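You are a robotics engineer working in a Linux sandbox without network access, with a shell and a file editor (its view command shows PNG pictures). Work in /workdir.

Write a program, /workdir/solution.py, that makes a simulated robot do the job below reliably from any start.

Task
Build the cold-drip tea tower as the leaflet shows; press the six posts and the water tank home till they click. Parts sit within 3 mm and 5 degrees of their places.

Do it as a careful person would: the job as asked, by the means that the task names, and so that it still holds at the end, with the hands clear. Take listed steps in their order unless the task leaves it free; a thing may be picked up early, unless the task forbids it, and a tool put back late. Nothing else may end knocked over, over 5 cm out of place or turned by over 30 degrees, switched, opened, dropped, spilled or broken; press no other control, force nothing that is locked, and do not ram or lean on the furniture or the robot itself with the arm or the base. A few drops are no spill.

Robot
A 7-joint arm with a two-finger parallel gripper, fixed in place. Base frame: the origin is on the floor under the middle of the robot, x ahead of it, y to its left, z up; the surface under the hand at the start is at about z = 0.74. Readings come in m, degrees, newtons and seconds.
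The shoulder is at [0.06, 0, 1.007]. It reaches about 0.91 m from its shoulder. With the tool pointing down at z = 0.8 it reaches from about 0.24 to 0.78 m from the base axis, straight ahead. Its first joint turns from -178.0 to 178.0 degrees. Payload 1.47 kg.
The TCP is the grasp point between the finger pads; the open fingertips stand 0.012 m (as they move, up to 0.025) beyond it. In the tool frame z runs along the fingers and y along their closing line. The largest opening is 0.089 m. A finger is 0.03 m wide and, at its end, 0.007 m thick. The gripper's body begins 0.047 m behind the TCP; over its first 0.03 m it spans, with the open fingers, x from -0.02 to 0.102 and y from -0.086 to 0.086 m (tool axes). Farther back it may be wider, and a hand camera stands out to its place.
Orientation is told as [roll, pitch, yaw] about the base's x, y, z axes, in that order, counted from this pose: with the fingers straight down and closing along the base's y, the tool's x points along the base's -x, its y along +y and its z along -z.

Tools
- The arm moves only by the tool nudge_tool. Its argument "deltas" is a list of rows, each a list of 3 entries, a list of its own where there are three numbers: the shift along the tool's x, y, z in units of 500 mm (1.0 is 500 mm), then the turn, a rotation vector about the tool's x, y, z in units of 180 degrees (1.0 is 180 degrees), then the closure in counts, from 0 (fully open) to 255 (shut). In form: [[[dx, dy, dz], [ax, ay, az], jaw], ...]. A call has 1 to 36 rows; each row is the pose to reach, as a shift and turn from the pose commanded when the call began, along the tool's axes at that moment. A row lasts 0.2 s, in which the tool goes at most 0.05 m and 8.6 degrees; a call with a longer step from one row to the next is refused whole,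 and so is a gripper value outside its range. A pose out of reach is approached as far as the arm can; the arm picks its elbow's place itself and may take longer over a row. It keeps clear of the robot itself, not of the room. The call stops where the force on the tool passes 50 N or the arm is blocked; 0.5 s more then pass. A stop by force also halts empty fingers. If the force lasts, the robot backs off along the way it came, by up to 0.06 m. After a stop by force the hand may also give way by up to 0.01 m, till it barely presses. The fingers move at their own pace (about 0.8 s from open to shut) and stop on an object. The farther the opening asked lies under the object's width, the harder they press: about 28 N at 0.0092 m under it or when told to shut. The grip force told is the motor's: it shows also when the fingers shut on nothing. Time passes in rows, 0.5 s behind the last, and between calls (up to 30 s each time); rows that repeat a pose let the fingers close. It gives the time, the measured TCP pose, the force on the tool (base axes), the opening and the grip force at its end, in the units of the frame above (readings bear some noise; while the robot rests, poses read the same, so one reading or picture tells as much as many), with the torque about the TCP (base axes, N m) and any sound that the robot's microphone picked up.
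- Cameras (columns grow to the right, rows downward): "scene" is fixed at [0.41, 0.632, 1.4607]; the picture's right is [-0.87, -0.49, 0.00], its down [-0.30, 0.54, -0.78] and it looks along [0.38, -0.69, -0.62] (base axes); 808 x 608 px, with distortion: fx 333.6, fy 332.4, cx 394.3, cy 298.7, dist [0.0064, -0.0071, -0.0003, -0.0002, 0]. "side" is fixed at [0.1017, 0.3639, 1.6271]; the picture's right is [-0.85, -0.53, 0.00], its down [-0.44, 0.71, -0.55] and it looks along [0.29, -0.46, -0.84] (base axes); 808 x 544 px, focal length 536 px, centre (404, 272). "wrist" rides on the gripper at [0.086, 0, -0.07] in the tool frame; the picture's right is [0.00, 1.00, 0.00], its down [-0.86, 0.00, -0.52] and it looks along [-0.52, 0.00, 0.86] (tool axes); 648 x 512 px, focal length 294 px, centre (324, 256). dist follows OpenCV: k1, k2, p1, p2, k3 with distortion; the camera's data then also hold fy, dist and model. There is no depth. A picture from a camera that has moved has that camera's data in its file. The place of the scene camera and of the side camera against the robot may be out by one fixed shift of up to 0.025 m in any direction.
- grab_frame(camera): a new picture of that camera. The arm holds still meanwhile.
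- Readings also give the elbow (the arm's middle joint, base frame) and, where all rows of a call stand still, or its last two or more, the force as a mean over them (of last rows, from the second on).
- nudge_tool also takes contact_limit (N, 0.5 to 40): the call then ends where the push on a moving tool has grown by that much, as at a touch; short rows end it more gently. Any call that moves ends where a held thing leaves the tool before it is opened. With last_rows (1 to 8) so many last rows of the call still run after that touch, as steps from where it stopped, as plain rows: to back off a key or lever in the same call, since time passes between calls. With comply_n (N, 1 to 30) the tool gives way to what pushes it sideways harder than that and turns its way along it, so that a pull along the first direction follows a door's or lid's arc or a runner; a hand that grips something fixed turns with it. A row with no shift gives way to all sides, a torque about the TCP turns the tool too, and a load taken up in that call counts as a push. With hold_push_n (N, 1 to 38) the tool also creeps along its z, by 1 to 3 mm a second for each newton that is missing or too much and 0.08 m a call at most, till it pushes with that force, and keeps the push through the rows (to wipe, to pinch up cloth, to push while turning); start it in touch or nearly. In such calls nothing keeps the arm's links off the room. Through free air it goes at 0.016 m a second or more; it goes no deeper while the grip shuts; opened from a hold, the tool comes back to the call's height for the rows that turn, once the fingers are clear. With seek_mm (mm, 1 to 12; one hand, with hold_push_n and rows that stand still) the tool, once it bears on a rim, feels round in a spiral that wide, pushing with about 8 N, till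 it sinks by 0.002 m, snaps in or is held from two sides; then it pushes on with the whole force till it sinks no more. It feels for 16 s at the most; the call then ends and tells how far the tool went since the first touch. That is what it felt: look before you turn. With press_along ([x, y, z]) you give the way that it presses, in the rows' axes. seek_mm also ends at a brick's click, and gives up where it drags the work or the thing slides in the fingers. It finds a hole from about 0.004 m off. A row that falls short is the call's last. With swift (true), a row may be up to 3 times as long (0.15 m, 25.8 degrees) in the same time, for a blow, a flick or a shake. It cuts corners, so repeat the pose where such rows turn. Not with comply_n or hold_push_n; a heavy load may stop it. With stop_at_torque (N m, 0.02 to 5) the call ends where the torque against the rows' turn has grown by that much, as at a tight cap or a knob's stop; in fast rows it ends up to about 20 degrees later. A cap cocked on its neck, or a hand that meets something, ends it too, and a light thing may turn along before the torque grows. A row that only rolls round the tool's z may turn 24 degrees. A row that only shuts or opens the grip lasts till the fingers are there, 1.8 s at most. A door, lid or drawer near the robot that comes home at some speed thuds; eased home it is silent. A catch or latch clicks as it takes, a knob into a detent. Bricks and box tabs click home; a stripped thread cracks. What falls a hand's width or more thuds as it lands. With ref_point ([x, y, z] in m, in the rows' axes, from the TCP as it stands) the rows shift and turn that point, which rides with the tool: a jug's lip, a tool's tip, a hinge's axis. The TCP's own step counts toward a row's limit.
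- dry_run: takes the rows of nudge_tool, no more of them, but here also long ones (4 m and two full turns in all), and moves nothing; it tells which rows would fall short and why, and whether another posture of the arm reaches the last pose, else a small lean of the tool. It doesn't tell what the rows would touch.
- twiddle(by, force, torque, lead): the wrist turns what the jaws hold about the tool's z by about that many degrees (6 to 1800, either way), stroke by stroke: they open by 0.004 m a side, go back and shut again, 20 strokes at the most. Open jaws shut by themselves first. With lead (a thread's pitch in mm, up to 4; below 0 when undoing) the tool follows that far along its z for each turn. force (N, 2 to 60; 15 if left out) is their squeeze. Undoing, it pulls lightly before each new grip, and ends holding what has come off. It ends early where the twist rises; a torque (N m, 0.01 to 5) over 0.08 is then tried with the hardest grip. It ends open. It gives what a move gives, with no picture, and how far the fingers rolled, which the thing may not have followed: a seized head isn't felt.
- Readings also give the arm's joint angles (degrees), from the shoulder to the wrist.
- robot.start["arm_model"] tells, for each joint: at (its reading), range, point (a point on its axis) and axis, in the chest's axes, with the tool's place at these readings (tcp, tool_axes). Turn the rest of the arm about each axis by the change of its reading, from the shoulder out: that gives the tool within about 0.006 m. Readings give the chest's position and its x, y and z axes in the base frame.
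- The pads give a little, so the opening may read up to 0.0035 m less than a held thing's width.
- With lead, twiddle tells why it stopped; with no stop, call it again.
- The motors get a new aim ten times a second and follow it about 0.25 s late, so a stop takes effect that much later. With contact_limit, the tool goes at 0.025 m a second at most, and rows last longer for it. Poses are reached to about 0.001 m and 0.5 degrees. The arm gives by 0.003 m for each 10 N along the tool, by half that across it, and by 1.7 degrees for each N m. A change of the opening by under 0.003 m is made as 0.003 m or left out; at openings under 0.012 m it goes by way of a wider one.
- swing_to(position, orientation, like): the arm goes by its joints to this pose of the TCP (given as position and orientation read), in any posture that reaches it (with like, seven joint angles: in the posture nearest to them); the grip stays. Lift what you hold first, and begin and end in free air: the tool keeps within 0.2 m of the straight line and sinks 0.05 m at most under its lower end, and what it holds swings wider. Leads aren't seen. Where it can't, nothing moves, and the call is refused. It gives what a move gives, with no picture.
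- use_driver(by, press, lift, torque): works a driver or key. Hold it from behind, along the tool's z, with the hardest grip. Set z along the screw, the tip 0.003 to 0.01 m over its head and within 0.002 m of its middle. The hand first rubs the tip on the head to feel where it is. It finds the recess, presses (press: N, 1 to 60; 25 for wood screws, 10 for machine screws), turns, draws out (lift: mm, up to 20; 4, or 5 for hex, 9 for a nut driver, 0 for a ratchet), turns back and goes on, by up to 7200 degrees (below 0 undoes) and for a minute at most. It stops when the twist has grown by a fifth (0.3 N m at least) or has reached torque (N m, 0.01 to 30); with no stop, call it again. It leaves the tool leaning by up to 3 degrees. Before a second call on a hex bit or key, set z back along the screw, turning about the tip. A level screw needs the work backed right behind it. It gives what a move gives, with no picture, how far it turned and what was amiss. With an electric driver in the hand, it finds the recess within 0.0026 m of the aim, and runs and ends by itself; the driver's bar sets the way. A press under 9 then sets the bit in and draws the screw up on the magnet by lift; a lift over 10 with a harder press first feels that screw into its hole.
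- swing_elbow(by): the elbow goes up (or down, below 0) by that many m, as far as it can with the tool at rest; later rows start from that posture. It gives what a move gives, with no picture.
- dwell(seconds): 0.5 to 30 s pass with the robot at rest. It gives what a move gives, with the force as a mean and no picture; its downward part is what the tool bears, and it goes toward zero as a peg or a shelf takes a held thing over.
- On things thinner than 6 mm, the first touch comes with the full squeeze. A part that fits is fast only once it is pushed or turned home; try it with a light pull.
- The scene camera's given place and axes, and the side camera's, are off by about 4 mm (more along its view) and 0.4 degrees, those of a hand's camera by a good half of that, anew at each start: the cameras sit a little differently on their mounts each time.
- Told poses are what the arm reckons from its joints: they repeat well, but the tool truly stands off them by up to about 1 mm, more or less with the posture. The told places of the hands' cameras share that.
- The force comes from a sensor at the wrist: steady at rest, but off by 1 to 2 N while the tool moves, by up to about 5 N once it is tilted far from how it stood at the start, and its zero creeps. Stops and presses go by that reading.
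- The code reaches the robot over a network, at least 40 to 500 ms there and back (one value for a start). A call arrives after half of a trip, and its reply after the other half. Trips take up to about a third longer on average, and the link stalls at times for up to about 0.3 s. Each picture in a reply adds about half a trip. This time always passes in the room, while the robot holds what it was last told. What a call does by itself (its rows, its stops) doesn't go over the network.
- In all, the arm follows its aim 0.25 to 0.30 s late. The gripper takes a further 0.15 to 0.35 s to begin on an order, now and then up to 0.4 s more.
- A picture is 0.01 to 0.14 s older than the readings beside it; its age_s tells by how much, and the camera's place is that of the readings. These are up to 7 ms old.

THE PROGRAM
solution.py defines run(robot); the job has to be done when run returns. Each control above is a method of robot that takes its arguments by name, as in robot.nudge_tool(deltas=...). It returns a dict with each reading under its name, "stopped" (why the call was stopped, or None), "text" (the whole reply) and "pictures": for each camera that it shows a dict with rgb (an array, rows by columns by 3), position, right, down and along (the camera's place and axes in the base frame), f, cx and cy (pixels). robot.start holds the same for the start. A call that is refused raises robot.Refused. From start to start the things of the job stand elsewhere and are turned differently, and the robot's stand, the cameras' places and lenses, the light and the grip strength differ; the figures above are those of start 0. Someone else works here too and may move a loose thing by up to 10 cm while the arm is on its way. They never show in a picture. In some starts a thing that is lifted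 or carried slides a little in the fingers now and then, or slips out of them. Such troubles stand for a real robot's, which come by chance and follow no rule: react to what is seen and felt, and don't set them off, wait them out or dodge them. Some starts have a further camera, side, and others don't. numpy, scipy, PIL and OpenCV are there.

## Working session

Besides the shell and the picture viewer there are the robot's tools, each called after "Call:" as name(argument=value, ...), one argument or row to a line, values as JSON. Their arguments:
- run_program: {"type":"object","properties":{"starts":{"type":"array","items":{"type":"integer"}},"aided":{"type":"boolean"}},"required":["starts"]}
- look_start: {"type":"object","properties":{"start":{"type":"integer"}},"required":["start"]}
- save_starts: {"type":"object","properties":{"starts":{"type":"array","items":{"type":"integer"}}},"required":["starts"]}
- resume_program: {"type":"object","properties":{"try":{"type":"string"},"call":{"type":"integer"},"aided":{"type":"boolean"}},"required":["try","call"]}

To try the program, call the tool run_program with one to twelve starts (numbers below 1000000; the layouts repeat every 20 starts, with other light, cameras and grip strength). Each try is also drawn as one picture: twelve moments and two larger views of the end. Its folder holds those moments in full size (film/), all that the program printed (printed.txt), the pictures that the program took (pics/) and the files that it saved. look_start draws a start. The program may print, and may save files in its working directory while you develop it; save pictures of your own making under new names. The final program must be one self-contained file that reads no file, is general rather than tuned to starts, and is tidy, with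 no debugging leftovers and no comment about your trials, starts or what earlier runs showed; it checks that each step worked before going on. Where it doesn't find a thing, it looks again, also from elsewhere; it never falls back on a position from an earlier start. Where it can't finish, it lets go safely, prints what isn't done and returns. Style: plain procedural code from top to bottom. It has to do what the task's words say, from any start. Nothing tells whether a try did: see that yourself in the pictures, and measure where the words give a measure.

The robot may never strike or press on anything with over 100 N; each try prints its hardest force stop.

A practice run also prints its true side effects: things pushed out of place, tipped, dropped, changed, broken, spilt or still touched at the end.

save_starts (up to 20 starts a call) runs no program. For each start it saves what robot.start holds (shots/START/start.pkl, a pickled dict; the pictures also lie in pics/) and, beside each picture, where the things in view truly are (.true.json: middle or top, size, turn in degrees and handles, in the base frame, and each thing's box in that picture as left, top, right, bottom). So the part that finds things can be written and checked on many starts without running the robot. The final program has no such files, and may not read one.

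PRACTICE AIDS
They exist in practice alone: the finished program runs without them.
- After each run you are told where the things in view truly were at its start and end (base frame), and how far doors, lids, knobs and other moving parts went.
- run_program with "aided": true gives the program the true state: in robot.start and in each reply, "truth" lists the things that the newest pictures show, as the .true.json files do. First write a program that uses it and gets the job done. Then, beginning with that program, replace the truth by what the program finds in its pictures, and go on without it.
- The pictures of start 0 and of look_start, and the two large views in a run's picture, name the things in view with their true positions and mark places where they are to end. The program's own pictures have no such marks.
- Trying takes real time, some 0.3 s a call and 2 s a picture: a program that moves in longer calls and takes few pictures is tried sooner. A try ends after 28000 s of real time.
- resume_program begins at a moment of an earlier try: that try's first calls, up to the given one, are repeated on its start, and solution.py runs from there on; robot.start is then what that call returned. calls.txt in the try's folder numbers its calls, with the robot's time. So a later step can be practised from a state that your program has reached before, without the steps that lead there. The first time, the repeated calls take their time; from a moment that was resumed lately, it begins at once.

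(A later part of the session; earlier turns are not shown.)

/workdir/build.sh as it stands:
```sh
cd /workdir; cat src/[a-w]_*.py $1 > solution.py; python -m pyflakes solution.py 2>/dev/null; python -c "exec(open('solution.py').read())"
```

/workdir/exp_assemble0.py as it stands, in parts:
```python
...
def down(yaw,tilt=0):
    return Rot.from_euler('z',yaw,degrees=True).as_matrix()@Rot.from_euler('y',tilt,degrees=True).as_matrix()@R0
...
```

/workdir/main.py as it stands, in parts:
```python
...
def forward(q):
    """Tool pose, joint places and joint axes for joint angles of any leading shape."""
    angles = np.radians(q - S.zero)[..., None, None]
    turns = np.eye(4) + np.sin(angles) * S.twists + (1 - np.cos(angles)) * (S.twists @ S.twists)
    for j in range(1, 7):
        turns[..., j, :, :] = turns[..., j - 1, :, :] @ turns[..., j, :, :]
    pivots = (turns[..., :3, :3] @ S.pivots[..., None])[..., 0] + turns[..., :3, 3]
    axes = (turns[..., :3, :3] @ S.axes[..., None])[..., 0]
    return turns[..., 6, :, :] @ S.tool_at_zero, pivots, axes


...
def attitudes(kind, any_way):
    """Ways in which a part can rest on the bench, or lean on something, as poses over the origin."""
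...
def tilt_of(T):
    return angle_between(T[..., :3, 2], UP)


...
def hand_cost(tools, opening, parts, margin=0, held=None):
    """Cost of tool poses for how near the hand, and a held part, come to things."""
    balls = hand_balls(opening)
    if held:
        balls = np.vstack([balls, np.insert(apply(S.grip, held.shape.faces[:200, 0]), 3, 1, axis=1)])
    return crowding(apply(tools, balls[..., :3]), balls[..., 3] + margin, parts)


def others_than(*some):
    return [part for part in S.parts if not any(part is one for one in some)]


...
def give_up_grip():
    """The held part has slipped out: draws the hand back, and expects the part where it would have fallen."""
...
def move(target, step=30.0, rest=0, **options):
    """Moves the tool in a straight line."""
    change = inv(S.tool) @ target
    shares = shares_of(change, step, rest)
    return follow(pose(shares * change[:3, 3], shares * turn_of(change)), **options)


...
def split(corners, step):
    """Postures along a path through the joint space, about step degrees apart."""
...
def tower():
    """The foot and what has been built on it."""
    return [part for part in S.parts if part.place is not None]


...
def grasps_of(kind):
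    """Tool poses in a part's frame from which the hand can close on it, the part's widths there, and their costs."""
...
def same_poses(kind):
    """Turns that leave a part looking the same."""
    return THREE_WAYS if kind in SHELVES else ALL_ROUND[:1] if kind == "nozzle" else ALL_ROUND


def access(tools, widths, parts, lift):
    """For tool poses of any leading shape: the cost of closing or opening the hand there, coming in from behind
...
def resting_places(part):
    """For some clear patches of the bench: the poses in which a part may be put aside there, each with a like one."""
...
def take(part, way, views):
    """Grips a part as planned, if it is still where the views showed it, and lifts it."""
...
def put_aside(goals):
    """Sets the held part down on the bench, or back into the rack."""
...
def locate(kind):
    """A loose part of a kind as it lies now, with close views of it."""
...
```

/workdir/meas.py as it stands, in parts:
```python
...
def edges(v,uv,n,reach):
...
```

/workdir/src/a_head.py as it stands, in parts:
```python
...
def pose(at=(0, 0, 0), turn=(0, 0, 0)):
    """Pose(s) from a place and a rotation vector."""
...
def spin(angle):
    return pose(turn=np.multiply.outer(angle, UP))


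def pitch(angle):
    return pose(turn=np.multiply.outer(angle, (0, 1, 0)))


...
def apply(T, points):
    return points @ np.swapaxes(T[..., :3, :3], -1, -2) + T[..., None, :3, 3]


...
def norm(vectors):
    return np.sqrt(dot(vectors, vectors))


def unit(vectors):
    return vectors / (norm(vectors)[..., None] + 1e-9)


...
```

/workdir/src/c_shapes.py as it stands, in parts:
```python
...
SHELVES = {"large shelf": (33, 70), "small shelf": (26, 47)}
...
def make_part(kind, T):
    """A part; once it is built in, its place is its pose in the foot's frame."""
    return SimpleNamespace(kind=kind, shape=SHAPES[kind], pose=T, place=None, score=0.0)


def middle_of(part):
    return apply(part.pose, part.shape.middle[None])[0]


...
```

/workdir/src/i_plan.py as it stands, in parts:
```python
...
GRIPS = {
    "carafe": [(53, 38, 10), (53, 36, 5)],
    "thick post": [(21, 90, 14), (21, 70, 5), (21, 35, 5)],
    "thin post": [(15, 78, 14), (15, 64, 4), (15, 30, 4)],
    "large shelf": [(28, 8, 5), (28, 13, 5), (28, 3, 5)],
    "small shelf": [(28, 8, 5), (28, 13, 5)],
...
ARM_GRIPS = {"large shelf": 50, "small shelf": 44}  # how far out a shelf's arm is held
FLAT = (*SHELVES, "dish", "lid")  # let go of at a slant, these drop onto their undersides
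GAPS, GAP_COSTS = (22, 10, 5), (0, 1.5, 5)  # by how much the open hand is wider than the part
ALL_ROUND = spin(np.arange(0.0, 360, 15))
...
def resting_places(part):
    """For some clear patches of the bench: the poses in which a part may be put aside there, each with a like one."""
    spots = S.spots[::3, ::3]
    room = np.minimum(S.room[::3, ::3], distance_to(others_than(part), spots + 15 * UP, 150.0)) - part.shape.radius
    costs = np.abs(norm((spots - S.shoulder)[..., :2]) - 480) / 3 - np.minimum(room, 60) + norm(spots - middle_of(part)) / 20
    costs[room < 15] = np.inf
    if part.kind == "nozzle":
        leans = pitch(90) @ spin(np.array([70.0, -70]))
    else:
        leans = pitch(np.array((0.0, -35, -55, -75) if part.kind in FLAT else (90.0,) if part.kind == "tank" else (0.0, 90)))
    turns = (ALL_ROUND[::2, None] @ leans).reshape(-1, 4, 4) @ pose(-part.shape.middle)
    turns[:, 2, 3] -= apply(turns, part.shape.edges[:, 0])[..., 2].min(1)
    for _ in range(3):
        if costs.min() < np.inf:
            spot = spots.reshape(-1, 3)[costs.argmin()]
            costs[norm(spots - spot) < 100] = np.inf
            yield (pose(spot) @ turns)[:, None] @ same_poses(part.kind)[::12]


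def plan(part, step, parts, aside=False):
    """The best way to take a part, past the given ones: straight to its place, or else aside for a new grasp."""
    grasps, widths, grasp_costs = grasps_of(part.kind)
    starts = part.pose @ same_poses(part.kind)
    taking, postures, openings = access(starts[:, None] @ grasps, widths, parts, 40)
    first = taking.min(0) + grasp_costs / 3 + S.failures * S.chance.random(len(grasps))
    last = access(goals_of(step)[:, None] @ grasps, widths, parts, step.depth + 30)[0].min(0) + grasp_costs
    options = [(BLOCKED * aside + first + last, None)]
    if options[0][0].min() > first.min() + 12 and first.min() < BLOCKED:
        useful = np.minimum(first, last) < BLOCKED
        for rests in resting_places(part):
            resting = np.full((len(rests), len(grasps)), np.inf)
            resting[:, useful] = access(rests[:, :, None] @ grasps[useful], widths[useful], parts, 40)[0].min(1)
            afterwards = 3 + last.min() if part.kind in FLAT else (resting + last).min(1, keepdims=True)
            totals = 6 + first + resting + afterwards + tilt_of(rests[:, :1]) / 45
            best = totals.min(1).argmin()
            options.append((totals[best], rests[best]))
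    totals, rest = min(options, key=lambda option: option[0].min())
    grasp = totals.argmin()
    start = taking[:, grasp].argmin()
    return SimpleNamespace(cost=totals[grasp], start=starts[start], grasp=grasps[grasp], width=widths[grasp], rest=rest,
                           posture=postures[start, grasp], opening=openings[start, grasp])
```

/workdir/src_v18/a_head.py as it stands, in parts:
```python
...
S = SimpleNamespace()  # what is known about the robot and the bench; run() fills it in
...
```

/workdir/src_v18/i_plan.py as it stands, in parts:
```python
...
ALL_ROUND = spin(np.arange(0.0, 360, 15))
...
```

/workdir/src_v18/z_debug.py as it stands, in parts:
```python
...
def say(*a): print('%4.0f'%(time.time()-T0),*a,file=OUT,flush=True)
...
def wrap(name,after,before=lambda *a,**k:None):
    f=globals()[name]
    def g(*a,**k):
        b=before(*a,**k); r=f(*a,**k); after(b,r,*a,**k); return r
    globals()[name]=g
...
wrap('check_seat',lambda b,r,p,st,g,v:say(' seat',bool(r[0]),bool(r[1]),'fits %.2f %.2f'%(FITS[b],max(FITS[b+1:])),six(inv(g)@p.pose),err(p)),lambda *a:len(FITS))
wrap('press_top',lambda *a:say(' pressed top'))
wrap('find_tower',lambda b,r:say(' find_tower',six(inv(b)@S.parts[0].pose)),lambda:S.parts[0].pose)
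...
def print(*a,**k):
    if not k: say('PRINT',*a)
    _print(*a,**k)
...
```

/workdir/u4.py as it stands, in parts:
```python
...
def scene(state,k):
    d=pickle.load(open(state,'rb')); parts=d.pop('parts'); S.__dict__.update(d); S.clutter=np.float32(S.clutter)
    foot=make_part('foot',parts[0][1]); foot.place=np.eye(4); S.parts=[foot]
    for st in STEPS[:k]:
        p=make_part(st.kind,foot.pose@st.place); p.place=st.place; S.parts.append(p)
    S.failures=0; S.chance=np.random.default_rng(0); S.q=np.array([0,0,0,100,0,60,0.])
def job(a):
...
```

```bash
cd /workdir && cat > src/z_drop.py <<'EOF'


# test add-on: lets parts fall / turns them over
RNG=[None]; DONE=set(); SEG=[0,0]
CONF=eval(open('/workdir/drops.txt').read())
def rng():
    if RNG[0] is None: RNG[0]=np.random.default_rng(int(abs(S.robot.start['joint angles'][0])*1000+S.green[2]*1e5))
    return RNG[0]
_travel=travel; _carry=carry_to; DROP=[None]
def travel(goal):
    DROP[0]=None
    if S.held and id(S.held) not in DONE and (S.held.kind,len(tower())) not in DONE:
        DONE.add((S.held.kind,len(tower())))
        if rng().random()<CONF['drop'].get(S.held.kind,0):
            DROP[0]=[S.tool[:3,3],rng().uniform(.15,.8)*norm(forward(goal)[0][:3,3]-S.tool[:3,3])]
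    _travel(goal)
def carry_to(q):
    if DROP[0]:
        ps=np.linspace(S.q,q,20); far=norm(forward(ps)[0][:,:3,3]-DROP[0][0])>DROP[0][1]
        if far.any():
            DROP[0]=None; _carry(ps[far.argmax()]); p=S.held; S.held=None
            say('DROP',p.kind,middle_of(p)); way=unit(forward(q)[0][:3,3]-S.tool[:3,3])
            S.jaw=int(255*(1-(S.width+5)/89)); move(pose(50*way)@S.tool,step=12)
            S.held=p; give_up_grip()
    _carry(q)
_work=work_on
def work_on(step):
    global resting_places
    if step.kind in CONF['flip'] and step.kind not in DONE:
        DONE.add(step.kind); part,views=locate(step.kind); old=resting_places; best=None
        grasps,widths,gc=grasps_of(part.kind); starts=part.pose@same_poses(part.kind); others=others_than(part)
        taking,postures,openings=access(starts[:,None]@grasps,widths,others,40)
        spot=middle_of(make_part(part.kind,next(old(part))[0,0])); spot[2]=S.table
        for lean in CONF['flip'][step.kind]:
            turns=ALL_ROUND[::2]@pitch(-lean)@pose(-part.shape.middle); turns[:,2,3]-=apply(turns,part.shape.edges[:,0])[...,2].min(1)
            rests=(pose(spot)@turns)[:,None]@same_poses(part.kind)[::12]
            c=access(rests[:,:,None]@grasps,widths,others,40)[0].min(1)+taking.min(0)+gc/3
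            say('FLIP',lean,c.min())
            if c.min()<60:
                r,g=np.unravel_index(c.argmin(),c.shape); s=taking[:,g].argmin()
                take(part,SimpleNamespace(start=starts[s],grasp=grasps[g],width=widths[g],posture=postures[s,g],opening=openings[s,g]),views)
                put_aside(rests[r]); S.failures=1
                return False
    return _work(step)
EOF
python - <<'EOF'
def sub(f,a,b):
    s=open(f).read(); assert a in s,(f,a); open(f,'w').write(s.replace(a,b))
sub('/workdir/src/z_debug.py',"wrap('press_top'","wrap('carry_to',lambda b,r,q:np.abs(S.q-q).max()>5 and say('  carried, off',(S.q-q).round()))\nwrap('swing',lambda b,r,q,*a:S.held and say('  swung',b.round(),q.round()),lambda *a:S.q)\nwrap('press_top'")
EOF
echo "dict(drop={'thick post':.6,'thin post':.6,'carafe':.7,'amber glass':.7,'infuser':.7,'nozzle':.8,'tank':.7,'small shelf':.7},flip={'dish':(125,115,105),'lid':(140,125,115,105),'large shelf':(125,115,105)})" > drops.txt; cat /tmp/bash_jobs.1000/54ec300fe3fd/stdout | tail -12
```

```text
large shelf   180   16/75    16/75    16/75    16/75    16/75    16/75    16/75    17/75  9.2 s
small shelf     0    1        2        1        1        1        1        1        1     0.4 s
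amber glass     0    2        2        1        1        2        1        2        1     3.4 s
amber glass    90    5        6        4        3        4        3        4        4     2.7 s
amber glass   180   14/90    14/90    14/90    14/90    14/90    14/90    14/90    14/90  7.9 s
infuser         0    2        2        2        2        2        2        3        2     2.2 s
infuser        83    6        7        6        4        5        4        4        5     2.1 s
infuser       180   16/90    16/90    16/90    16/90    16/90    16/90    16/90    16/90  6.0 s
dish            0    2        2        2        2        2        2        2        2     3.0 s
dish          180   18/75    17/75    17/75    17/75    18/75    17/75    18/75    17/75  7.8 s
nozzle          0    2        2        2        2        3        2        2        2     7.0 s
nozzle         61    7        8        6        5        6        4        6        5     6.5 s
```

```bash
cd /workdir && tail -14 /tmp/bash_jobs.1000/54ec300fe3fd/stdout; cat /tmp/bash_jobs.1000/54ec300fe3fd/stderr; sh build.sh "src/z_debug.py src/z_drop.py"
```

```text
infuser       180   16/90    16/90    16/90    16/90    16/90    16/90    16/90    16/90  6.0 s
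dish            0    2        2        2        2        2        2        2        2     3.0 s
dish          180   18/75    17/75    17/75    17/75    18/75    17/75    18/75    17/75  7.8 s
nozzle          0    2        2        2        2        3        2        2        2     7.0 s
nozzle         61    7        8        6        5        6        4        6        5     6.5 s
nozzle         90   12       12       11       11       11       11       12       11     6.2 s
nozzle        180  inf      inf      inf      inf      inf      inf      inf      inf     8.8 s
tank            0    1        1        1        1        1        1        1        1     2.2 s
tank           46    1        3        2        2        1        1        3        1     2.2 s
tank           90    5        6        4        3        4        2        3        3     1.6 s
tank          180   13/90    13/90    12/90    12/90    13/90    12/90    13/90    13/90  3.1 s
lid             0    1        1        1        1        1        1        1        1     2.4 s
lid           145   15/55    15/75    15/55    15/55    15/55    14/55    16/55    15/55  6.7 s
lid           180   16/75    15/75    15/75    15/75    16/75    15/75    16/75    15/75  6.5 s

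real	15m13.124s
user	14m23.602s
sys	0m15.084s
```

```bash
cd /workdir && export OMP_NUM_THREADS=1 OPENBLAS_NUM_THREADS=1 && sed -i 's/spin(np.array(\[70.0, -70\]))/spin(np.array([70.0, -70, 180]))/' src/i_plan.py && python - <<'EOF'
import sys; sys.argv=['x']
exec(open('u4.py').read().split("if __name__")[0])
print(job(('nozzle',180)))
EOF
sh build.sh "src/z_debug.py src/z_drop.py"
```

```text
nozzle        180  inf      inf      inf      inf      inf      inf      inf      inf    
```

```bash
cd /workdir && export OMP_NUM_THREADS=1 OPENBLAS_NUM_THREADS=1 && python - <<'EOF'
import sys; sys.argv=['x']
exec(open('u4.py').read().split("if __name__")[0])
scene(sorted(glob.glob('runs/018_start91/state1??.pkl'))[0],12)
g,w,c=grasps_of('nozzle'); print(len(g), np.unique((180-tilt_of(g)).round(),return_counts=True))
A=attitudes('nozzle',False); A=A[tilt_of(A)>170]; print(A[0])
p=make_part('nozzle',pose((450,250,S.table))@A[0]); S.parts.append(p)
t=access(p.pose@g,w,others_than(p),40)[0]; print((t<100).sum(), np.unique((180-tilt_of(g[t<100])).round(),return_counts=True))
for r in resting_places(p):
    rs=access(r[:,:,None]@g[t<100],w[t<100],others_than(p),40)[0].min(1); print(rs.min(1)); break
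EOF
```

```text
2246 (array([  0.,  15.,  30.,  45.,  60.,  75.,  90., 105., 120., 135., 150., 165., 180.]), array([120, 208, 212, 208, 216, 204, 208, 172, 160, 152, 148, 156,  82]))
[[-0.  1.  0. -0.]
 [ 1.  0.  0.  0.]
 [-0.  0. -1. 42.]
 [ 0.  0.  0.  1.]]
189 (array([120., 135., 150., 165., 180.]), array([ 8, 28, 46, 70, 37]))
[inf inf inf inf inf inf inf inf inf inf inf inf inf inf inf inf inf inf inf inf inf inf inf inf inf inf inf inf inf inf inf inf inf inf inf inf]
```

```bash
cd /workdir && export OMP_NUM_THREADS=1 OPENBLAS_NUM_THREADS=1 && python - <<'EOF'
import sys; sys.argv=['x']
exec(open('u4.py').read().split("if __name__")[0])
scene(sorted(glob.glob('runs/018_start91/state1??.pkl'))[0],12)
g,w,c=grasps_of('nozzle')
A=attitudes('nozzle',False); A=A[tilt_of(A)>170]
p=make_part('nozzle',pose((450,250,S.table))@A[0]); S.parts.append(p)
t=access(p.pose@g,w,others_than(p),40)[0]
G=g[t<100]
sel=np.abs(G[:,0,1])<.1
print(np.c_[180-tilt_of(G),G[:,:3,3],G[:,:3,2]][sel])
r=next(resting_places(p)); print(r.shape); print(r[2,0]); T=r[2,0]@G[sel]
print(np.c_[T[:,2,3]-S.table,T[:,2,2],hand_cost(T,30,[])])
EOF
```

```text
[[165.    -5.09   0.     8.     0.26   0.     0.97]
 [150.    -9.84   0.     9.96   0.5    0.     0.87]
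 [150.     9.84   0.     9.96  -0.5    0.     0.87]
 [165.     5.09   0.     8.    -0.26   0.     0.97]
 [180.     0.     0.     7.33  -0.     0.     1.  ]
 [165.     5.09  -0.     8.    -0.26   0.     0.97]
 [150.     9.84  -0.     9.96  -0.5    0.     0.87]
 [135.    13.91  -0.    13.09  -0.71   0.     0.71]
 [150.    -9.84   0.     9.96   0.5   -0.     0.87]
 [165.    -5.09   0.     8.     0.26  -0.     0.97]
 [180.    -0.     0.     7.33   0.    -0.     1.  ]
 [165.   -14.75   0.    10.59   0.26   0.     0.97]
 [135.     6.84   0.     6.02  -0.71   0.     0.71]
 [150.     1.18   0.     4.96  -0.5    0.     0.87]
 [165.    -4.57   0.     5.41  -0.26   0.     0.97]
 [180.   -10.     0.     7.33  -0.     0.     1.  ]
 [165.    14.75  -0.    10.59  -0.26   0.     0.97]
 [150.    -1.18   0.     4.96   0.5   -0.     0.87]
 [165.     4.57  -0.     5.41   0.26  -0.     0.97]
 [180.    10.    -0.     7.33   0.    -0.     1.  ]
 [165.     4.57   0.     5.41   0.26   0.     0.97]
 [150.    -1.18   0.     4.96   0.5    0.     0.87]
 [165.    14.75   0.    10.59  -0.26   0.     0.97]
 [180.    10.     0.     7.33  -0.     0.     1.  ]
 [165.    -4.57   0.     5.41  -0.26   0.     0.97]
 [150.     1.18  -0.     4.96  -0.5    0.     0.87]
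 [135.     6.84  -0.     6.02  -0.71   0.     0.71]
 [120.    12.04  -0.     8.5   -0.87   0.     0.5 ]
 [165.   -14.75   0.    10.59   0.26  -0.     0.97]
 [180.   -10.     0.     7.33   0.    -0.     1.  ]]
(36, 1, 4, 4)
[[ -0.    -0.     1.   424.37]
 [  0.    -1.     0.   272.  ]
 [  1.     0.     0.   755.04]
 [  0.     0.     0.     1.  ]]
[[  9.81   0.26 160.  ]
 [  5.06   0.5  160.  ]
 [ 24.74  -0.5  102.02]
 [ 19.99  -0.26 143.35]
 [ 14.9    0.   143.35]
 [ 19.99  -0.26 135.27]
 [ 24.74  -0.5  115.  ]
 [ 28.81  -0.71 111.87]
 [  5.06   0.5  160.  ]
 [  9.81   0.26 160.  ]
 [ 14.9    0.   137.9 ]
 [  0.15   0.26 160.  ]
 [ 21.74  -0.71 100.  ]
 [ 16.08  -0.5  106.02]
 [ 10.33  -0.26 143.35]
 [  4.9    0.   143.35]
 [ 29.65  -0.26 135.27]
 [ 13.72   0.5  160.  ]
 [ 19.47   0.26 143.35]
 [ 24.9    0.   128.17]
 [ 19.47   0.26 143.35]
 [ 13.72   0.5  160.  ]
 [ 29.65  -0.26 120.42]
 [ 24.9    0.   143.35]
 [ 10.33  -0.26 135.27]
 [ 16.08  -0.5  115.  ]
 [ 21.74  -0.71 135.27]
 [ 26.94  -0.87 100.  ]
 [  0.15   0.26 160.  ]
 [  4.9    0.   143.35]]
```

```bash
cd /workdir && export OMP_NUM_THREADS=1 OPENBLAS_NUM_THREADS=1 && python - <<'EOF'
def sub(f,a,b):
    s=open(f).read(); assert a in s,(f,a); open(f,'w').write(s.replace(a,b))
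f='src/i_plan.py'
sub(f,'''FLAT = (*SHELVES, "dish", "lid")  # let go of at a slant, these drop onto their undersides
''','''# How a part may be put aside, as a tilt and a turn about its axis. From a slant it tips over by itself,
# which serves to right a part that lies upside down.
LEANS = {kind: [(0, 0), (90, 0)] for kind in GRIPS}
LEANS.update({kind: [(0, 0), (-35, 0), (-55, 0), (-75, 0)] for kind in (*SHELVES, "dish", "lid")})
LEANS.update(nozzle=[(90, 70), (90, -70), (120, 180)], tank=[(90, 0)])
''')
sub(f,'''    if part.kind == "nozzle":
        leans = pitch(90) @ spin(np.array([70.0, -70, 180]))
    else:
        leans = pitch(np.array((0.0, -35, -55, -75) if part.kind in FLAT else (90.0,) if part.kind == "tank" else (0.0, 90)))
    turns = (ALL_ROUND[::2, None] @ leans).reshape(-1, 4, 4) @ pose(-part.shape.middle)
''','''    turns = np.vstack([ALL_ROUND[::2] @ pitch(tilt) @ spin(turn) for tilt, turn in LEANS[part.kind]]) @ pose(-part.shape.middle)
''')
sub(f,'''            afterwards = 3 + last.min() if part.kind in FLAT else (resting + last).min(1, keepdims=True)
            totals = 6 + first + resting + afterwards + tilt_of(rests[:, :1]) / 45
''','''            tilts = np.round(tilt_of(rests[:, :1]))
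            afterwards = np.where(tilts % 90, 12 + last.min(), (resting + last).min(1, keepdims=True))
            totals = 6 + first + resting + afterwards + tilts / 45
''')
EOF
python - <<'EOF'
import sys; sys.argv=['x']
exec(open('u4.py').read().split("if __name__")[0])
print(job(('nozzle',180)))
EOF
sh build.sh "src/z_debug.py src/z_drop.py"
```

```text
nozzle        180   26/120   27/120   26/120   26/120   27/120   26/120   26/120   26/120
```

Call:
run_program(
  starts=[96,99,84,86],
  aided=true,
)

```text
start 96: the program ran to its end; ended at 6306 s after 3734 calls; force stops 0; side effects: none; picture: runs/019_start96/film.png
truly, at the start (base frame, m): tower foot middle [0.526, -0.093, 0.751], turned -83.0 degrees; small carafe middle [0.294, -0.25, 0.779], turned 175.0 degrees; large oak shelf middle [0.535, 0.154, 0.747], turned -168.0 degrees; amber brewing glass middle [0.45, -0.446, 0.775], turned 175.0 degrees; steel infuser middle [0.748, -0.41, 0.763], turned -66.0 degrees; drip dish middle [0.32, -0.324, 0.748], turned 88.0 degrees; small oak shelf middle [0.443, -0.343, 0.747], turned 169.0 degrees; drip nozzle middle [0.467, -0.244, 0.761], turned -59.0 degrees; tank lid middle [0.359, -0.536, 0.753], turned -40.0 degrees; thick post middle [0.401, 0.279, 0.808], turned -101.0 degrees; thick post middle [0.391, 0.228, 0.808], turned -101.0 degrees; thick post middle [0.381, 0.177, 0.808], turned -101.0 degrees; thin post middle [0.346, 0.29, 0.8], turned -101.0 degrees; thin post middle [0.336, 0.239, 0.8], turned -101.0 degrees; thin post middle [0.326, 0.188, 0.8], turned -101.0 degrees; water tank middle [0.322, -0.378, 0.769], turned -170.0 degrees
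truly, at the end (base frame, m): tower foot middle [0.526, -0.093, 0.751], turned -83.0 degrees; small carafe middle [0.526, -0.093, 0.794], turned -151.0 degrees; large oak shelf middle [0.535, 0.154, 0.747], turned -168.0 degrees; amber brewing glass middle [0.45, -0.446, 0.775], turned 175.0 degrees; steel infuser middle [0.748, -0.41, 0.763], turned -66.0 degrees; drip dish middle [0.32, -0.324, 0.748], turned 88.0 degrees; small oak shelf middle [0.443, -0.343, 0.747], turned 169.0 degrees; drip nozzle middle [0.467, -0.244, 0.761], turned -59.0 degrees; tank lid middle [0.359, -0.536, 0.753], turned -40.0 degrees; thick post middle [0.485, -0.039, 0.812], turned -154.0 degrees; thick post middle [0.563, -0.102, 0.773], turned 0.0 degrees; thick post middle [0.593, -0.085, 0.812], turned -154.0 degrees; thin post middle [0.524, 0.344, 0.793], turned -176.0 degrees; thin post middle [0.333, 0.238, 0.8], turned -100.0 degrees; thin post middle [0.322, 0.187, 0.8], turned -99.0 degrees; water tank middle [0.322, -0.378, 0.769], turned -170.0 degrees
Trying again: the carafe slipped out of the fingers.
Trying again: the thick post slipped out of the fingers.
Trying again: the thick post is no longer where it was.
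Trying again: the fingers did not close on the thick post.
Trying again: the fingers did not close on the thick post.
Trying again: the fingers did not close on the thick post.
Trying again: the fingers did not close on the thick post.
Trying again: the thick post is no longer where it was.
Trying again: the fingers did not close on the thick post.
Trying again: the thick post is no longer where it was.
Trying again: the thick post is no longer where it was.
Trying again: the thick post is no longer where it was.
Trying again: the fingers did not close on the thick post.
Trying again: the fingers did not close on the thick post.
Trying again: the fingers did not close on the thick post.
Stopping: the thick post could not be put in. Not built in: thick post, large shelf, amber glass, infuser, dish, thin post, thin post, thin post, small shelf, nozzle, tank, lid.
real time 5836

start 99: the program ran to its end; ended at 5943 s after 3102 calls; force stops 0; side effects: none; picture: runs/019_start99/film.png
truly, at the start (base frame, m): tower foot middle [0.465, 0.421, 0.751], turned -49.0 degrees; small carafe middle [0.285, 0.275, 0.779], turned -150.0 degrees; large oak shelf middle [0.355, 0.684, 0.747], turned 34.0 degrees; amber brewing glass middle [0.607, 0.338, 0.775], turned -66.0 degrees; steel infuser middle [0.632, -0.102, 0.763], turned -171.0 degrees; drip dish middle [0.544, 0.125, 0.748], turned 136.0 degrees; small oak shelf middle [0.402, 0.184, 0.747], turned -118.0 degrees; drip nozzle middle [0.545, 0.25, 0.761], turned -57.0 degrees; tank lid middle [0.48, 0.024, 0.753], turned -168.0 degrees; thick post middle [0.144, 0.496, 0.808], turned -59.0 degrees; thick post middle [0.171, 0.452, 0.808], turned -59.0 degrees; thick post middle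 [0.198, 0.408, 0.808], turned -59.0 degrees; thin post middle [0.096, 0.467, 0.8], turned -59.0 degrees; thin post middle [0.123, 0.423, 0.8], turned -59.0 degrees; thin post middle [0.15, 0.378, 0.8], turned -59.0 degrees; water tank middle [0.592, -0.005, 0.769], turned -136.0 degrees
truly, at the end (base frame, m): tower foot middle [0.465, 0.421, 0.751], turned -49.0 degrees; small carafe middle [0.432, 0.394, 0.801], turned -131.0 degrees; large oak shelf middle [0.221, 0.647, 0.747], turned -30.0 degrees; amber brewing glass middle [0.607, 0.338, 0.775], turned -66.0 degrees; steel infuser middle [0.632, -0.102, 0.763], turned -171.0 degrees; drip dish middle [0.544, 0.125, 0.748], turned 136.0 degrees; small oak shelf middle [0.402, 0.184, 0.747], turned -118.0 degrees; drip nozzle middle [0.545, 0.25, 0.761], turned -57.0 degrees; tank lid middle [0.48, 0.024, 0.753], turned -168.0 degrees; thick post middle [0.144, 0.496, 0.808], turned -59.0 degrees; thick post middle [0.171, 0.452, 0.808], turned -59.0 degrees; thick post middle [0.198, 0.408, 0.808], turned -59.0 degrees; thin post middle [0.096, 0.467, 0.8], turned -59.0 degrees; thin post middle [0.123, 0.423, 0.8], turned -59.0 degrees; thin post middle [0.15, 0.378, 0.8], turned -59.0 degrees; water tank middle [0.592, -0.005, 0.769], turned -136.0 degrees
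Trying again: the carafe slipped out of the fingers.
Trying again: the fingers did not close on the carafe.
Trying again: the hand met something on its way to the carafe.
Trying again: the carafe is no longer where it was.
Trying again: the hand met something on its way to the carafe.
Trying again: there is no way to take the carafe.
Trying again: the hand met something on its way to the carafe.
Trying again: the fingers did not close on the carafe.
Trying again: there is no way to take the carafe.
Trying again: the hand met something on its way to the carafe.
Trying again: there is no way to take the carafe.
Trying again: the fingers did not close on the carafe.
Trying again: the carafe is no longer where it was.
Stopping: the carafe could not be put in. Not built in: carafe, thick post, thick post, thick post, large shelf, amber glass, infuser, dish, thin post, thin post, thin post, small shelf, nozzle, tank, lid.
real time 5177

start 84: the program ran to its end; ended at 5550 s after 3688 calls; force stops 1, the hardest at 50 N; side effects: drip tank broken; drip shelf is still touched; drip brewer was dropped, not set down; drip valve was dropped, not set down; drip carafe was dropped, not set down; picture: runs/019_start84/film.png
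truly, at the start (base frame, m): tower foot middle [0.477, 0.331, 0.751], turned -51.0 degrees; small carafe middle [0.287, 0.297, 0.779], turned 111.0 degrees; large oak shelf middle [0.33, 0.508, 0.747], turned 133.0 degrees; amber brewing glass middle [0.698, 0.27, 0.775], turned 85.0 degrees; steel infuser middle [0.833, 0.051, 0.763], turned -70.0 degrees; drip dish middle [0.406, 0.059, 0.748], turned -109.0 degrees; small oak shelf middle [0.533, -0.026, 0.747], turned 125.0 degrees; drip nozzle middle [0.737, 0.141, 0.753], turned 146.0 degrees; tank lid middle [0.382, 0.19, 0.753], turned 79.0 degrees; thick post middle [0.198, 0.473, 0.808], turned -63.0 degrees; thick post middle [0.221, 0.427, 0.808], turned -63.0 degrees; thick post middle [0.245, 0.381, 0.808], turned -63.0 degrees; thin post middle [0.148, 0.448, 0.8], turned -63.0 degrees; thin post middle [0.172, 0.401, 0.8], turned -63.0 degrees; thin post middle [0.195, 0.355, 0.8], turned -63.0 degrees; water tank middle [0.568, 0.08, 0.768], turned 26.0 degrees
truly, at the end (base frame, m): tower foot middle [0.488, 0.321, 0.751], turned -47.0 degrees; small carafe middle [0.487, 0.322, 0.794], turned 165.0 degrees; large oak shelf middle [0.472, 0.326, 0.868], turned 73.0 degrees; amber brewing glass middle [0.488, 0.32, 0.888], turned -88.0 degrees; steel infuser middle [0.488, 0.319, 0.911], turned 2.0 degrees; drip dish middle [0.488, 0.319, 0.936], turned -7.0 degrees; small oak shelf middle [0.491, 0.31, 0.965], turned -167.0 degrees; drip nozzle middle [0.493, 0.317, 0.972], turned 56.0 degrees; tank lid middle [0.382, 0.188, 0.753], turned 78.0 degrees; thick post middle [0.503, 0.255, 0.812], turned -122.0 degrees; thick post middle [0.423, 0.341, 0.812], turned -144.0 degrees; thick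 post middle [0.537, 0.368, 0.812], turned -55.0 degrees; thin post middle [0.499, 0.276, 0.917], turned 144.0 degrees; thin post middle [0.444, 0.334, 0.917], turned -21.0 degrees; thin post middle [0.522, 0.352, 0.917], turned -145.0 degrees; water tank middle [-6.764, -3.837, -60.01], turned 50.0 degrees
Trying again: the carafe slipped out of the fingers.
Trying again: the thick post slipped out of the fingers.
Trying again: the thick post slipped out of the fingers.
Trying again: the thick post slipped out of the fingers.
Trying again: the amber glass slipped out of the fingers.
Trying again: the amber glass is no longer where it was.
Trying again: the nozzle slipped out of the fingers.
Trying again: the tank slipped out of the fingers.
Trying again: the fingers did not close on the tank.
Trying again: the fingers did not close on the tank.
Trying again: the hand met something on its way to the tank.
Trying again: the hand met something on its way to the tank.
Trying again: there is no way to take the tank.
Trying again: the hand met something on its way to the tank.
Trying again: there is no way to take the tank.
Trying again: the hand met something on its way to the tank.
Trying again: the fingers did not close on the tank.
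Trying again: the hand met something on its way to the tank.
Trying again: the fingers did not close on the tank.
Trying again: the hand met something on its way to the tank.
Trying again: the tank is no longer where it was.
Stopping: the tank could not be put in. Not built in: tank, lid.
real time 4923

start 86: the program ran to its end; ended at 3355 s after 1783 calls; force stops 0; side effects: drip leg1 on the floor; picture: runs/019_start86/film.png
truly, at the start (base frame, m): tower foot middle [0.417, 0.422, 0.751], turned -53.0 degrees; small carafe middle [0.234, 0.328, 0.779], turned -58.0 degrees; large oak shelf middle [0.321, 0.663, 0.747], turned -127.0 degrees; amber brewing glass middle [0.423, 0.219, 0.775], turned 102.0 degrees; steel infuser middle [0.875, 0.228, 0.763], turned 44.0 degrees; drip dish middle [0.537, 0.086, 0.748], turned 105.0 degrees; small oak shelf middle [0.678, 0.07, 0.747], turned 135.0 degrees; drip nozzle middle [0.774, 0.348, 0.761], turned 39.0 degrees; tank lid middle [0.56, 0.252, 0.753], turned -123.0 degrees; thick post middle [0.119, 0.556, 0.808], turned -32.0 degrees; thick post middle [0.163, 0.529, 0.808], turned -32.0 degrees; thick post middle [0.207, 0.502, 0.808], turned -32.0 degrees; thin post middle [0.089, 0.509, 0.8], turned -32.0 degrees; thin post middle [0.134, 0.481, 0.8], turned -32.0 degrees; thin post middle [0.178, 0.454, 0.8], turned -32.0 degrees; water tank middle [0.629, 0.166, 0.769], turned 110.0 degrees
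truly, at the end (base frame, m): tower foot middle [0.417, 0.423, 0.751], turned -53.0 degrees; small carafe middle [0.417, 0.423, 0.794], turned -36.0 degrees; large oak shelf middle [0.321, 0.665, 0.747], turned -127.0 degrees; amber brewing glass middle [0.423, 0.219, 0.775], turned 102.0 degrees; steel infuser middle [0.875, 0.228, 0.763], turned 44.0 degrees; drip dish middle [0.537, 0.086, 0.748], turned 105.0 degrees; small oak shelf middle [0.678, 0.07, 0.747], turned 135.0 degrees; drip nozzle middle [0.774, 0.348, 0.761], turned 39.0 degrees; tank lid middle [0.56, 0.252, 0.753], turned -123.0 degrees; thick post middle [-0.413, 0.279, 0.011], turned -137.0 degrees; thick post middle [0.355, 0.449, 0.812], turned -114.0 degrees; thick post middle [0.471, 0.464, 0.812], turned 0.0 degrees; thin post middle [0.078, 0.521, 0.8], turned -42.0 degrees; thin post middle [0.148, 0.486, 0.8], turned -32.0 degrees; thin post middle [-0.004, 0.633, 0.793], turned 55.0 degrees; water tank middle [0.629, 0.166, 0.769], turned 110.0 degrees
Trying again: the thick post slipped out of the fingers.
Trying again: the hand met something on its way to the thick post.
Trying again: the thick post slipped out of the fingers.
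Trying again: the hand met something on its way to the thick post.
Trying again: the thick post slipped out of the fingers.
Trying again: the thin post slipped out of the fingers.
Trying again: the fingers did not close on the thick post.
Trying again: the fingers did not close on the thick post.
Trying again: the fingers did not close on the thick post.
Trying again: the hand met something on its way to the thick post.
Stopping: the thick post could not be put in. Not built in: thick post, large shelf, amber glass, infuser, dish, thin post, thin post, thin post, small shelf, nozzle, tank, lid.
real time 2860
```

```bash
cd /workdir; grep -v "^ *[0-9]* *tower\|push\|approach \[[0-9.]*\] \|inspect thin\|#[0-9]* nudge_tool stop: stopped in row" runs/019_start96/log.txt | cut -c1-190 | sed -n 8,110p
```

```text
 310 == carafe (call 126)
 312 plan carafe cost 1.1 tilt 0 open 75 [-47.  -3.   0. 155.  -0.  28.  13.] 
 320 inspect carafe 0.41->0.39 moved 0.3 tilt 0 [ 293. -251.  774.] [39, 40] ERR [-0.7 -0.7  1.4] tilt 0/0
 321 plan carafe cost 1.1 tilt 0 open 75 [-47.  -3.   0. 155.  -0.  28.  13.] 
 328   approach [20  6  0] False off [-0.5  0.1  0.4] 0.1 F [0.3, 0.2, 0.1]
 333  took: v41 fit 0.51/0.50 shift [-0.2  0.3 -0.2] w 52.1
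 336   carried, off [-7. -0.  7.  0.  1. -0. -1.]
 336 DROP carafe [ 410.4 -203.9  880.2]
 337    #150 nudge_tool stop: None | heard thud F [0.0, 0.1, -0.3] w 0.0585
 338 PRINT Trying again: the carafe slipped out of the fingers.
 338 == carafe (call 152)
 340 plan carafe cost 1.1 tilt 0 open 75 [-30.   7.  -0. 142.  -0.  31. -18.] 
 343    TRUTH moved small carafe [ 294. -250.  779.] [ 418. -198.  779.]
 345 inspect carafe 0.39->0.41 moved 8.5 tilt 0 [ 417. -199.  773.] [42, 43] ERR [-0.8 -0.7  0.9] tilt 0/0
 347 plan carafe cost 1.8 tilt 0 open 75 [-29.   7.   0. 142.  -0.  31.  13.] 
 354   approach [20  6  0] False off [-0.1  0.4  0.2] 0.3 F [0.1, 0.3, -0.6]
 360  took: v44 fit 0.51/0.52 shift [-0.4  0.4 -0.2] w 51.7
 365   swung [-22.   6.  11. 123.  -2.  51.  13.] [-11.   6.   0. 123.  -0.  51.  12.]
 368  grip v45 fits [5.8 5.8 3.2 3.4 3.6] change [-0.1  0.  -0.1] [ 0.  -0.1  0. ] ERR [-1.7 -0.1  1. ] tilt 0/0
 374  grip v46 fits [6.  6.  4.2 3.5 4.6] change [-0.1  0.   0.1] [ 0. -0.  0.] ERR [-1.   0.1  1.1] tilt 0/0
 384   approach [ 8.   5.   2.5 -2.  -7. ] True off [ 0.7 -0.2 -0.1] 0.4 F [0.1, 0.3, -0.3]
 388    TRUTH moved small carafe [526. -93. 807.] [527. -93. 794.]
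 388  seat True True fits 0.47 0.47 [ 0.   0.  -1.1  0.  -0.   0. ] ERR [-1.9 -0.7 -0.4] tilt 0/0
 388 == thick post (call 198)
 392 plan thick post cost 2.0 tilt 15 open 43 [ 39.   6.  -0. 129. -10.  58. -29.] 
 400 inspect thick post 0.54->0.57 moved 0.4 tilt 0 [391. 228. 807.] [48, 49] ERR [-0.1 -0.5  1.6] tilt 0/0
 403 plan thick post cost 2.0 tilt 15 open 43 [ 39.   6.  -0. 129. -10.  58. -29.] 
 410   approach [20  6  0] False off [-0.   0.1 -0.3] 0.4 F [0.1, 0.4, -0.3]
 415  took: v50 fit 0.70/0.80 shift [ 0.  -0.2 -0. ] w 20.9
 418   carried, off [ 5. -0. -6.  0.  2. -1. -2.]
 418 DROP thick post [578.8 -19.8 851.9]
 420 PRINT Trying again: the thick post slipped out of the fingers.
 420 == thick post (call 223)
 433 inspect thick post 0.57->0.22 moved 148.7 tilt 149 [719. -42. 808.] [51, 52] ERR [134.7  59.   32.6] tilt 149/90
 489  find_tower [ 0.5 -0.3  0.   0.   0.  -0.1]
 527 inspect thick post 0.55->0.54 moved 0.2 tilt 0 [381. 176. 807.] [73, 74] ERR [-0.2 -0.7  1.5] tilt 0/0
 543 inspect thick post 0.55->0.57 moved 0.3 tilt 0 [401. 279. 807.] [75, 76] ERR [-0.4 -0.4  1.5] tilt 0/0
 558 inspect thick post 0.30->0.32 moved 44.5 tilt 0 [333. 233. 797.] [77, 78] ERR [-48.1  56.3  -8.6] tilt 0/0
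 571 inspect thick post 0.27->0.28 moved 32.0 tilt 72 [ 362. -807.  774.] [79, 80] ERR [-225.1 -704.1    2. ] tilt 72/90
 583 inspect thick post 0.23->0.26 moved 97.6 tilt 142 [ 418. -875.  812.] [81, 82] ERR [-166.1 -773.9   37.3] tilt 142/90
 596 inspect thick post 0.22->0.25 moved 66.5 tilt 0 [ 726. -187.  797.] [83, 84] ERR [140.5 -85.4  26.9] tilt 0/90
 686 inspect tank 0.49->0.46 moved 0.2 tilt 90 [ 321. -380.  770.] [95, 96] ERR [-1.  -0.1  1.2] tilt 90/90
 703 inspect amber glass 0.56->0.61 moved 0.4 tilt 0 [ 449. -447.  781.] [97, 98] ERR [-0.9 -0.6  0.6] tilt 0/0
 705 stock table 740.7 [-0.7  0.2 -2.4 -0.   0.1 -0.1] foot 0.77 caraf 0.41 large 0.68 small 0.70 lid 0.71 thick 0.54 thick 0.57 thick 0.32 thin  0.56 thin  0.52 thin  0.29 infus 0.62 nozzl 
 712 inspect thick post 0.54->0.55 moved 0.2 tilt 0 [381. 176. 807.] [99, 100] ERR [ 0.  -0.6  1.5] tilt 0/0
 715 plan thick post cost 2.0 tilt 15 open 43 [ 25.   1.   0. 135.   7.  58.  20.] 
 722   approach [20  6  0] False off [ 0.1 -0.2  0.1] 0.3 F [0.4, 0.1, -0.3]
 726  took: v101 fit 0.82/0.81 shift [-0.5  0.2 -0. ] w 20.5
 732   swung [  1.  27. -18.  92.  18.  74.  31.] [-13.  27.   0.  92.  10.  73.  36.]
 733  grip v102 fits [7.  7.  7.1 6.5 6.8] change [0.1 0.  0.1] [ 0.   0.1 -0. ] ERR [-1.2 -0.2  1. ] tilt 0/0
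 740  grip v103 fits [7.1 7.1 6.4 6.4 4.7] change [0.1 0.  0. ] [ 0.  0. -0.] ERR [-1.4 -0.1  1.3] tilt 0/0
 748   approach [11.2  8.2  4.1 -2.  -7. ] True off [ 0.8 -0.2  0.9] 0.2 F [0.5, -0.4, 0.1]
 750    #456 nudge_tool stop: None | heard snap F [-5.8, 0.5, 19.0] w 0.0205
 755  seat True True fits 0.74 0.74 [ 0.2  0.  -0.4  0.2  0.2  0. ] ERR [-0.5 -0.3  1.1] tilt 0/0
 755 == thick post (call 461)
 760 plan thick post cost 1.5 tilt 15 open 43 [ 35.  13.   0. 120.  10.  60.  29.] 
 768 inspect thick post 0.57->0.56 moved 0.2 tilt 0 [401. 278. 807.] [105, 106] ERR [-0.4 -0.5  1.6] tilt 0/0
 771 plan thick post cost 1.5 tilt 15 open 43 [ 35.  13.   0. 120.  10.  60.  29.] 
 777   approach [20  6  0] False off [ 0.5  0.5 -0.1] 0.1 F [0.8, -0.2, -0.6]
 781  took: v107 fit 0.81/0.79 shift [-0.1  0.  -0.1] w 20.5
 784   swung [ 21.   7.  -9. 120.  12.  65.  32.] [ 11.   7.   1. 120.  10.  65.  33.]
 787   swung [  1.   6. -11. 122.  12.  64.  36.] [-11.   5.   0. 122.  11.  64.  37.]
 788  grip v108 fits [7.3 7.3 6.9 5.5 5.2] change [-0.1 -0.1  0.1] [ 0.1 -0.  -0. ] ERR [ 0.1 -0.6  1.7] tilt 0/0
 795  grip v109 fits [7.  7.  7.3 5.6 3.8] change [-0.1 -0.   0. ] [ 0. -0. -0.] ERR [-0.4 -0.4  1.6] tilt 0/0
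 802   approach [11.2  8.2  4.1 -2.  -7. ] True off [0.1 0.1 1.1] 0.2 F [1.2, 0.2, 0.2]
 804    #506 nudge_tool stop: None | heard snap F [-3.6, 1.5, 19.4] w 0.0205
 809  seat True True fits 0.75 0.75 [ 0.3 -0.2 -0.8  0.   0.4 -0. ] ERR [-0.9  0.5  0.7] tilt 0/0
 809 == thick post (call 511)
 811 plan thick post cost 1.7 tilt 15 open 43 [ 45.   1.  -0. 137.  -9.  55. -24.] 
 825 inspect thick post 0.32->0.37 moved 111.1 tilt 115 [318. 340. 772.] [111, 112] ERR [-168.2  381.6  -41.2] tilt 115/0
 884  find_tower [ 0.1 -0.4 -0.   0.   0.  -0.2]
 929 inspect thick post 0.26->0.28 moved 35.2 tilt 61 [ 369. -800.  777.] [133, 134] ERR [-195.8 -696.9    5.1] tilt 61/90
 939 inspect thick post 0.25->0.33 moved 5.9 tilt 0 [330. 186. 803.] [135, 136] ERR [-155.3  225.    -6.7] tilt 0/0
 950 inspect thick post 0.22->0.27 moved 63.9 tilt 60 [ 736. -192.  781.] [137, 138] ERR [ 140.7 -106.   -29.9] tilt 60/0
 958 inspect thick post 0.21->0.31 moved 13.1 tilt 0 [345. 285. 805.] [139, 140] ERR [-140.2  324.3   -4.9] tilt 0/0
1054 inspect tank 0.50->0.45 moved 0.4 tilt 90 [ 321. -380.  770.] [151, 152] ERR [-1.  -0.3  1.1] tilt 90/90
1069 inspect amber glass 0.56->0.63 moved 0.3 tilt 0 [ 449. -447.  781.] [153, 154] ERR [-0.8 -1.1  1. ] tilt 0/0
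1071 stock table 740.7 [-0.7  0.2 -2.4 -0.   0.1 -0.1] foot 0.77 caraf 0.41 thick 0.55 thick 0.56 large 0.67 small 0.70 lid 0.71 thick 0.33 thin  0.57 thin  0.61 thin  0.29 infus 0.65 nozzl 
1084 inspect thick post 0.33->0.30 moved 5.3 tilt 15 [332. 182. 800.] [155, 156] ERR [-153.6  221.8   -9.9] tilt 15/0
1087 plan thick post cost 1.9 tilt 15 open 43 [ 47.   1.  -0. 138. -19.  63.   1.] 
1093 PRINT Trying again: the thick post is no longer where it was.
1093 == thick post (call 698)
1096 plan thick post cost 2.6 tilt 15 open 43 [ 47.   1.  -0. 138. -19.  63.   1.] 
1109 inspect thick post 0.30->0.37 moved 177.9 tilt 82 [322. 354. 755.] [158, 159] ERR [-164.4  395.6  -56.9] tilt 82/0
1168  find_tower [-0.1 -0.   0.2  0.   0.  -0. ]
1206 inspect thick post 0.27->0.31 moved 54.1 tilt 0 [340. 238. 798.] [180, 181] ERR [-145.3  277.3  -11.6] tilt 0/0
1220 inspect thick post 0.25->0.27 moved 18.9 tilt 63 [ 372. -799.  774.] [182, 183] ERR [-193.1 -695.3    2.2] tilt 63/90
1232 inspect thick post 0.21->0.30 moved 40.4 tilt 33 [ 386. -801.  796.] [184, 185] ERR [-177.9 -697.5   25.6] tilt 33/90
1246 inspect thick post 0.20->0.23 moved 32.5 tilt 96 [896. 247. 752.] [186, 187] ERR [305.2 331.  -60. ] tilt 96/0
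1343 inspect tank 0.51->0.44 moved 0.3 tilt 90 [ 321. -380.  770.] [196, 197] ERR [-1.2 -0.3  1.1] tilt 90/90
1355 stock table 740.7 [-0.7  0.2 -2.4 -0.   0.1 -0.1] foot 0.77 caraf 0.41 thick 0.55 thick 0.56 large 0.68 small 0.71 lid 0.70 thick 0.31 thin  0.57 thin  0.57 thin  0.33 infus 0.63 nozzl 
1372 inspect thick post 0.31->0.30 moved 2.8 tilt 0 [339. 239. 795.] [198, 199] ERR [-145.5  278.   -14.4] tilt 0/0
1375 plan thick post cost 2.5 tilt 15 open 43 [ 45.   2.  -0. 136.  -9.  55. -24.] 
1383   approach [20  6  0] False off [ 0.5  0.  -0.2] 0.2 F [0.7, 0.4, -0.6]
1386 PRINT Trying again: the fingers did not close on the thick post.
1386 == thick post (call 892)
1390 plan thick post cost 2.4 tilt 15 open 43 [ 45.   2.  -0. 136.  -9.  55. -24.] 
1400 inspect thick post 0.30->0.34 moved 8.1 tilt 0 [337. 231. 796.] [201, 202] ERR [-147.8  270.2  -13.7] tilt 0/0
1455  find_tower [ 0.1  0.  -0.1  0.  -0.   0. ]
1497 inspect thick post 0.28->0.31 moved 55.5 tilt 0 [341. 239. 797.] [223, 224] ERR [-144.1  277.6  -12.9] tilt 0/0
1510 inspect thick post 0.25->0.29 moved 32.4 tilt 73 [ 363. -808.  772.] [225, 226] ERR [-202.1 -705.8    0.2] tilt 73/90
1523 inspect thick post 0.22->0.23 moved 37.1 tilt 17 [867. 336. 797.] [227, 228] ERR [274.6 421.3 -12.9] tilt 17/0
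1536 inspect thick post 0.22->0.27 moved 98.6 tilt 142 [ 418. -874.  813.] [229, 230] ERR [-143.6 -773.3   38.4] tilt 142/90
```

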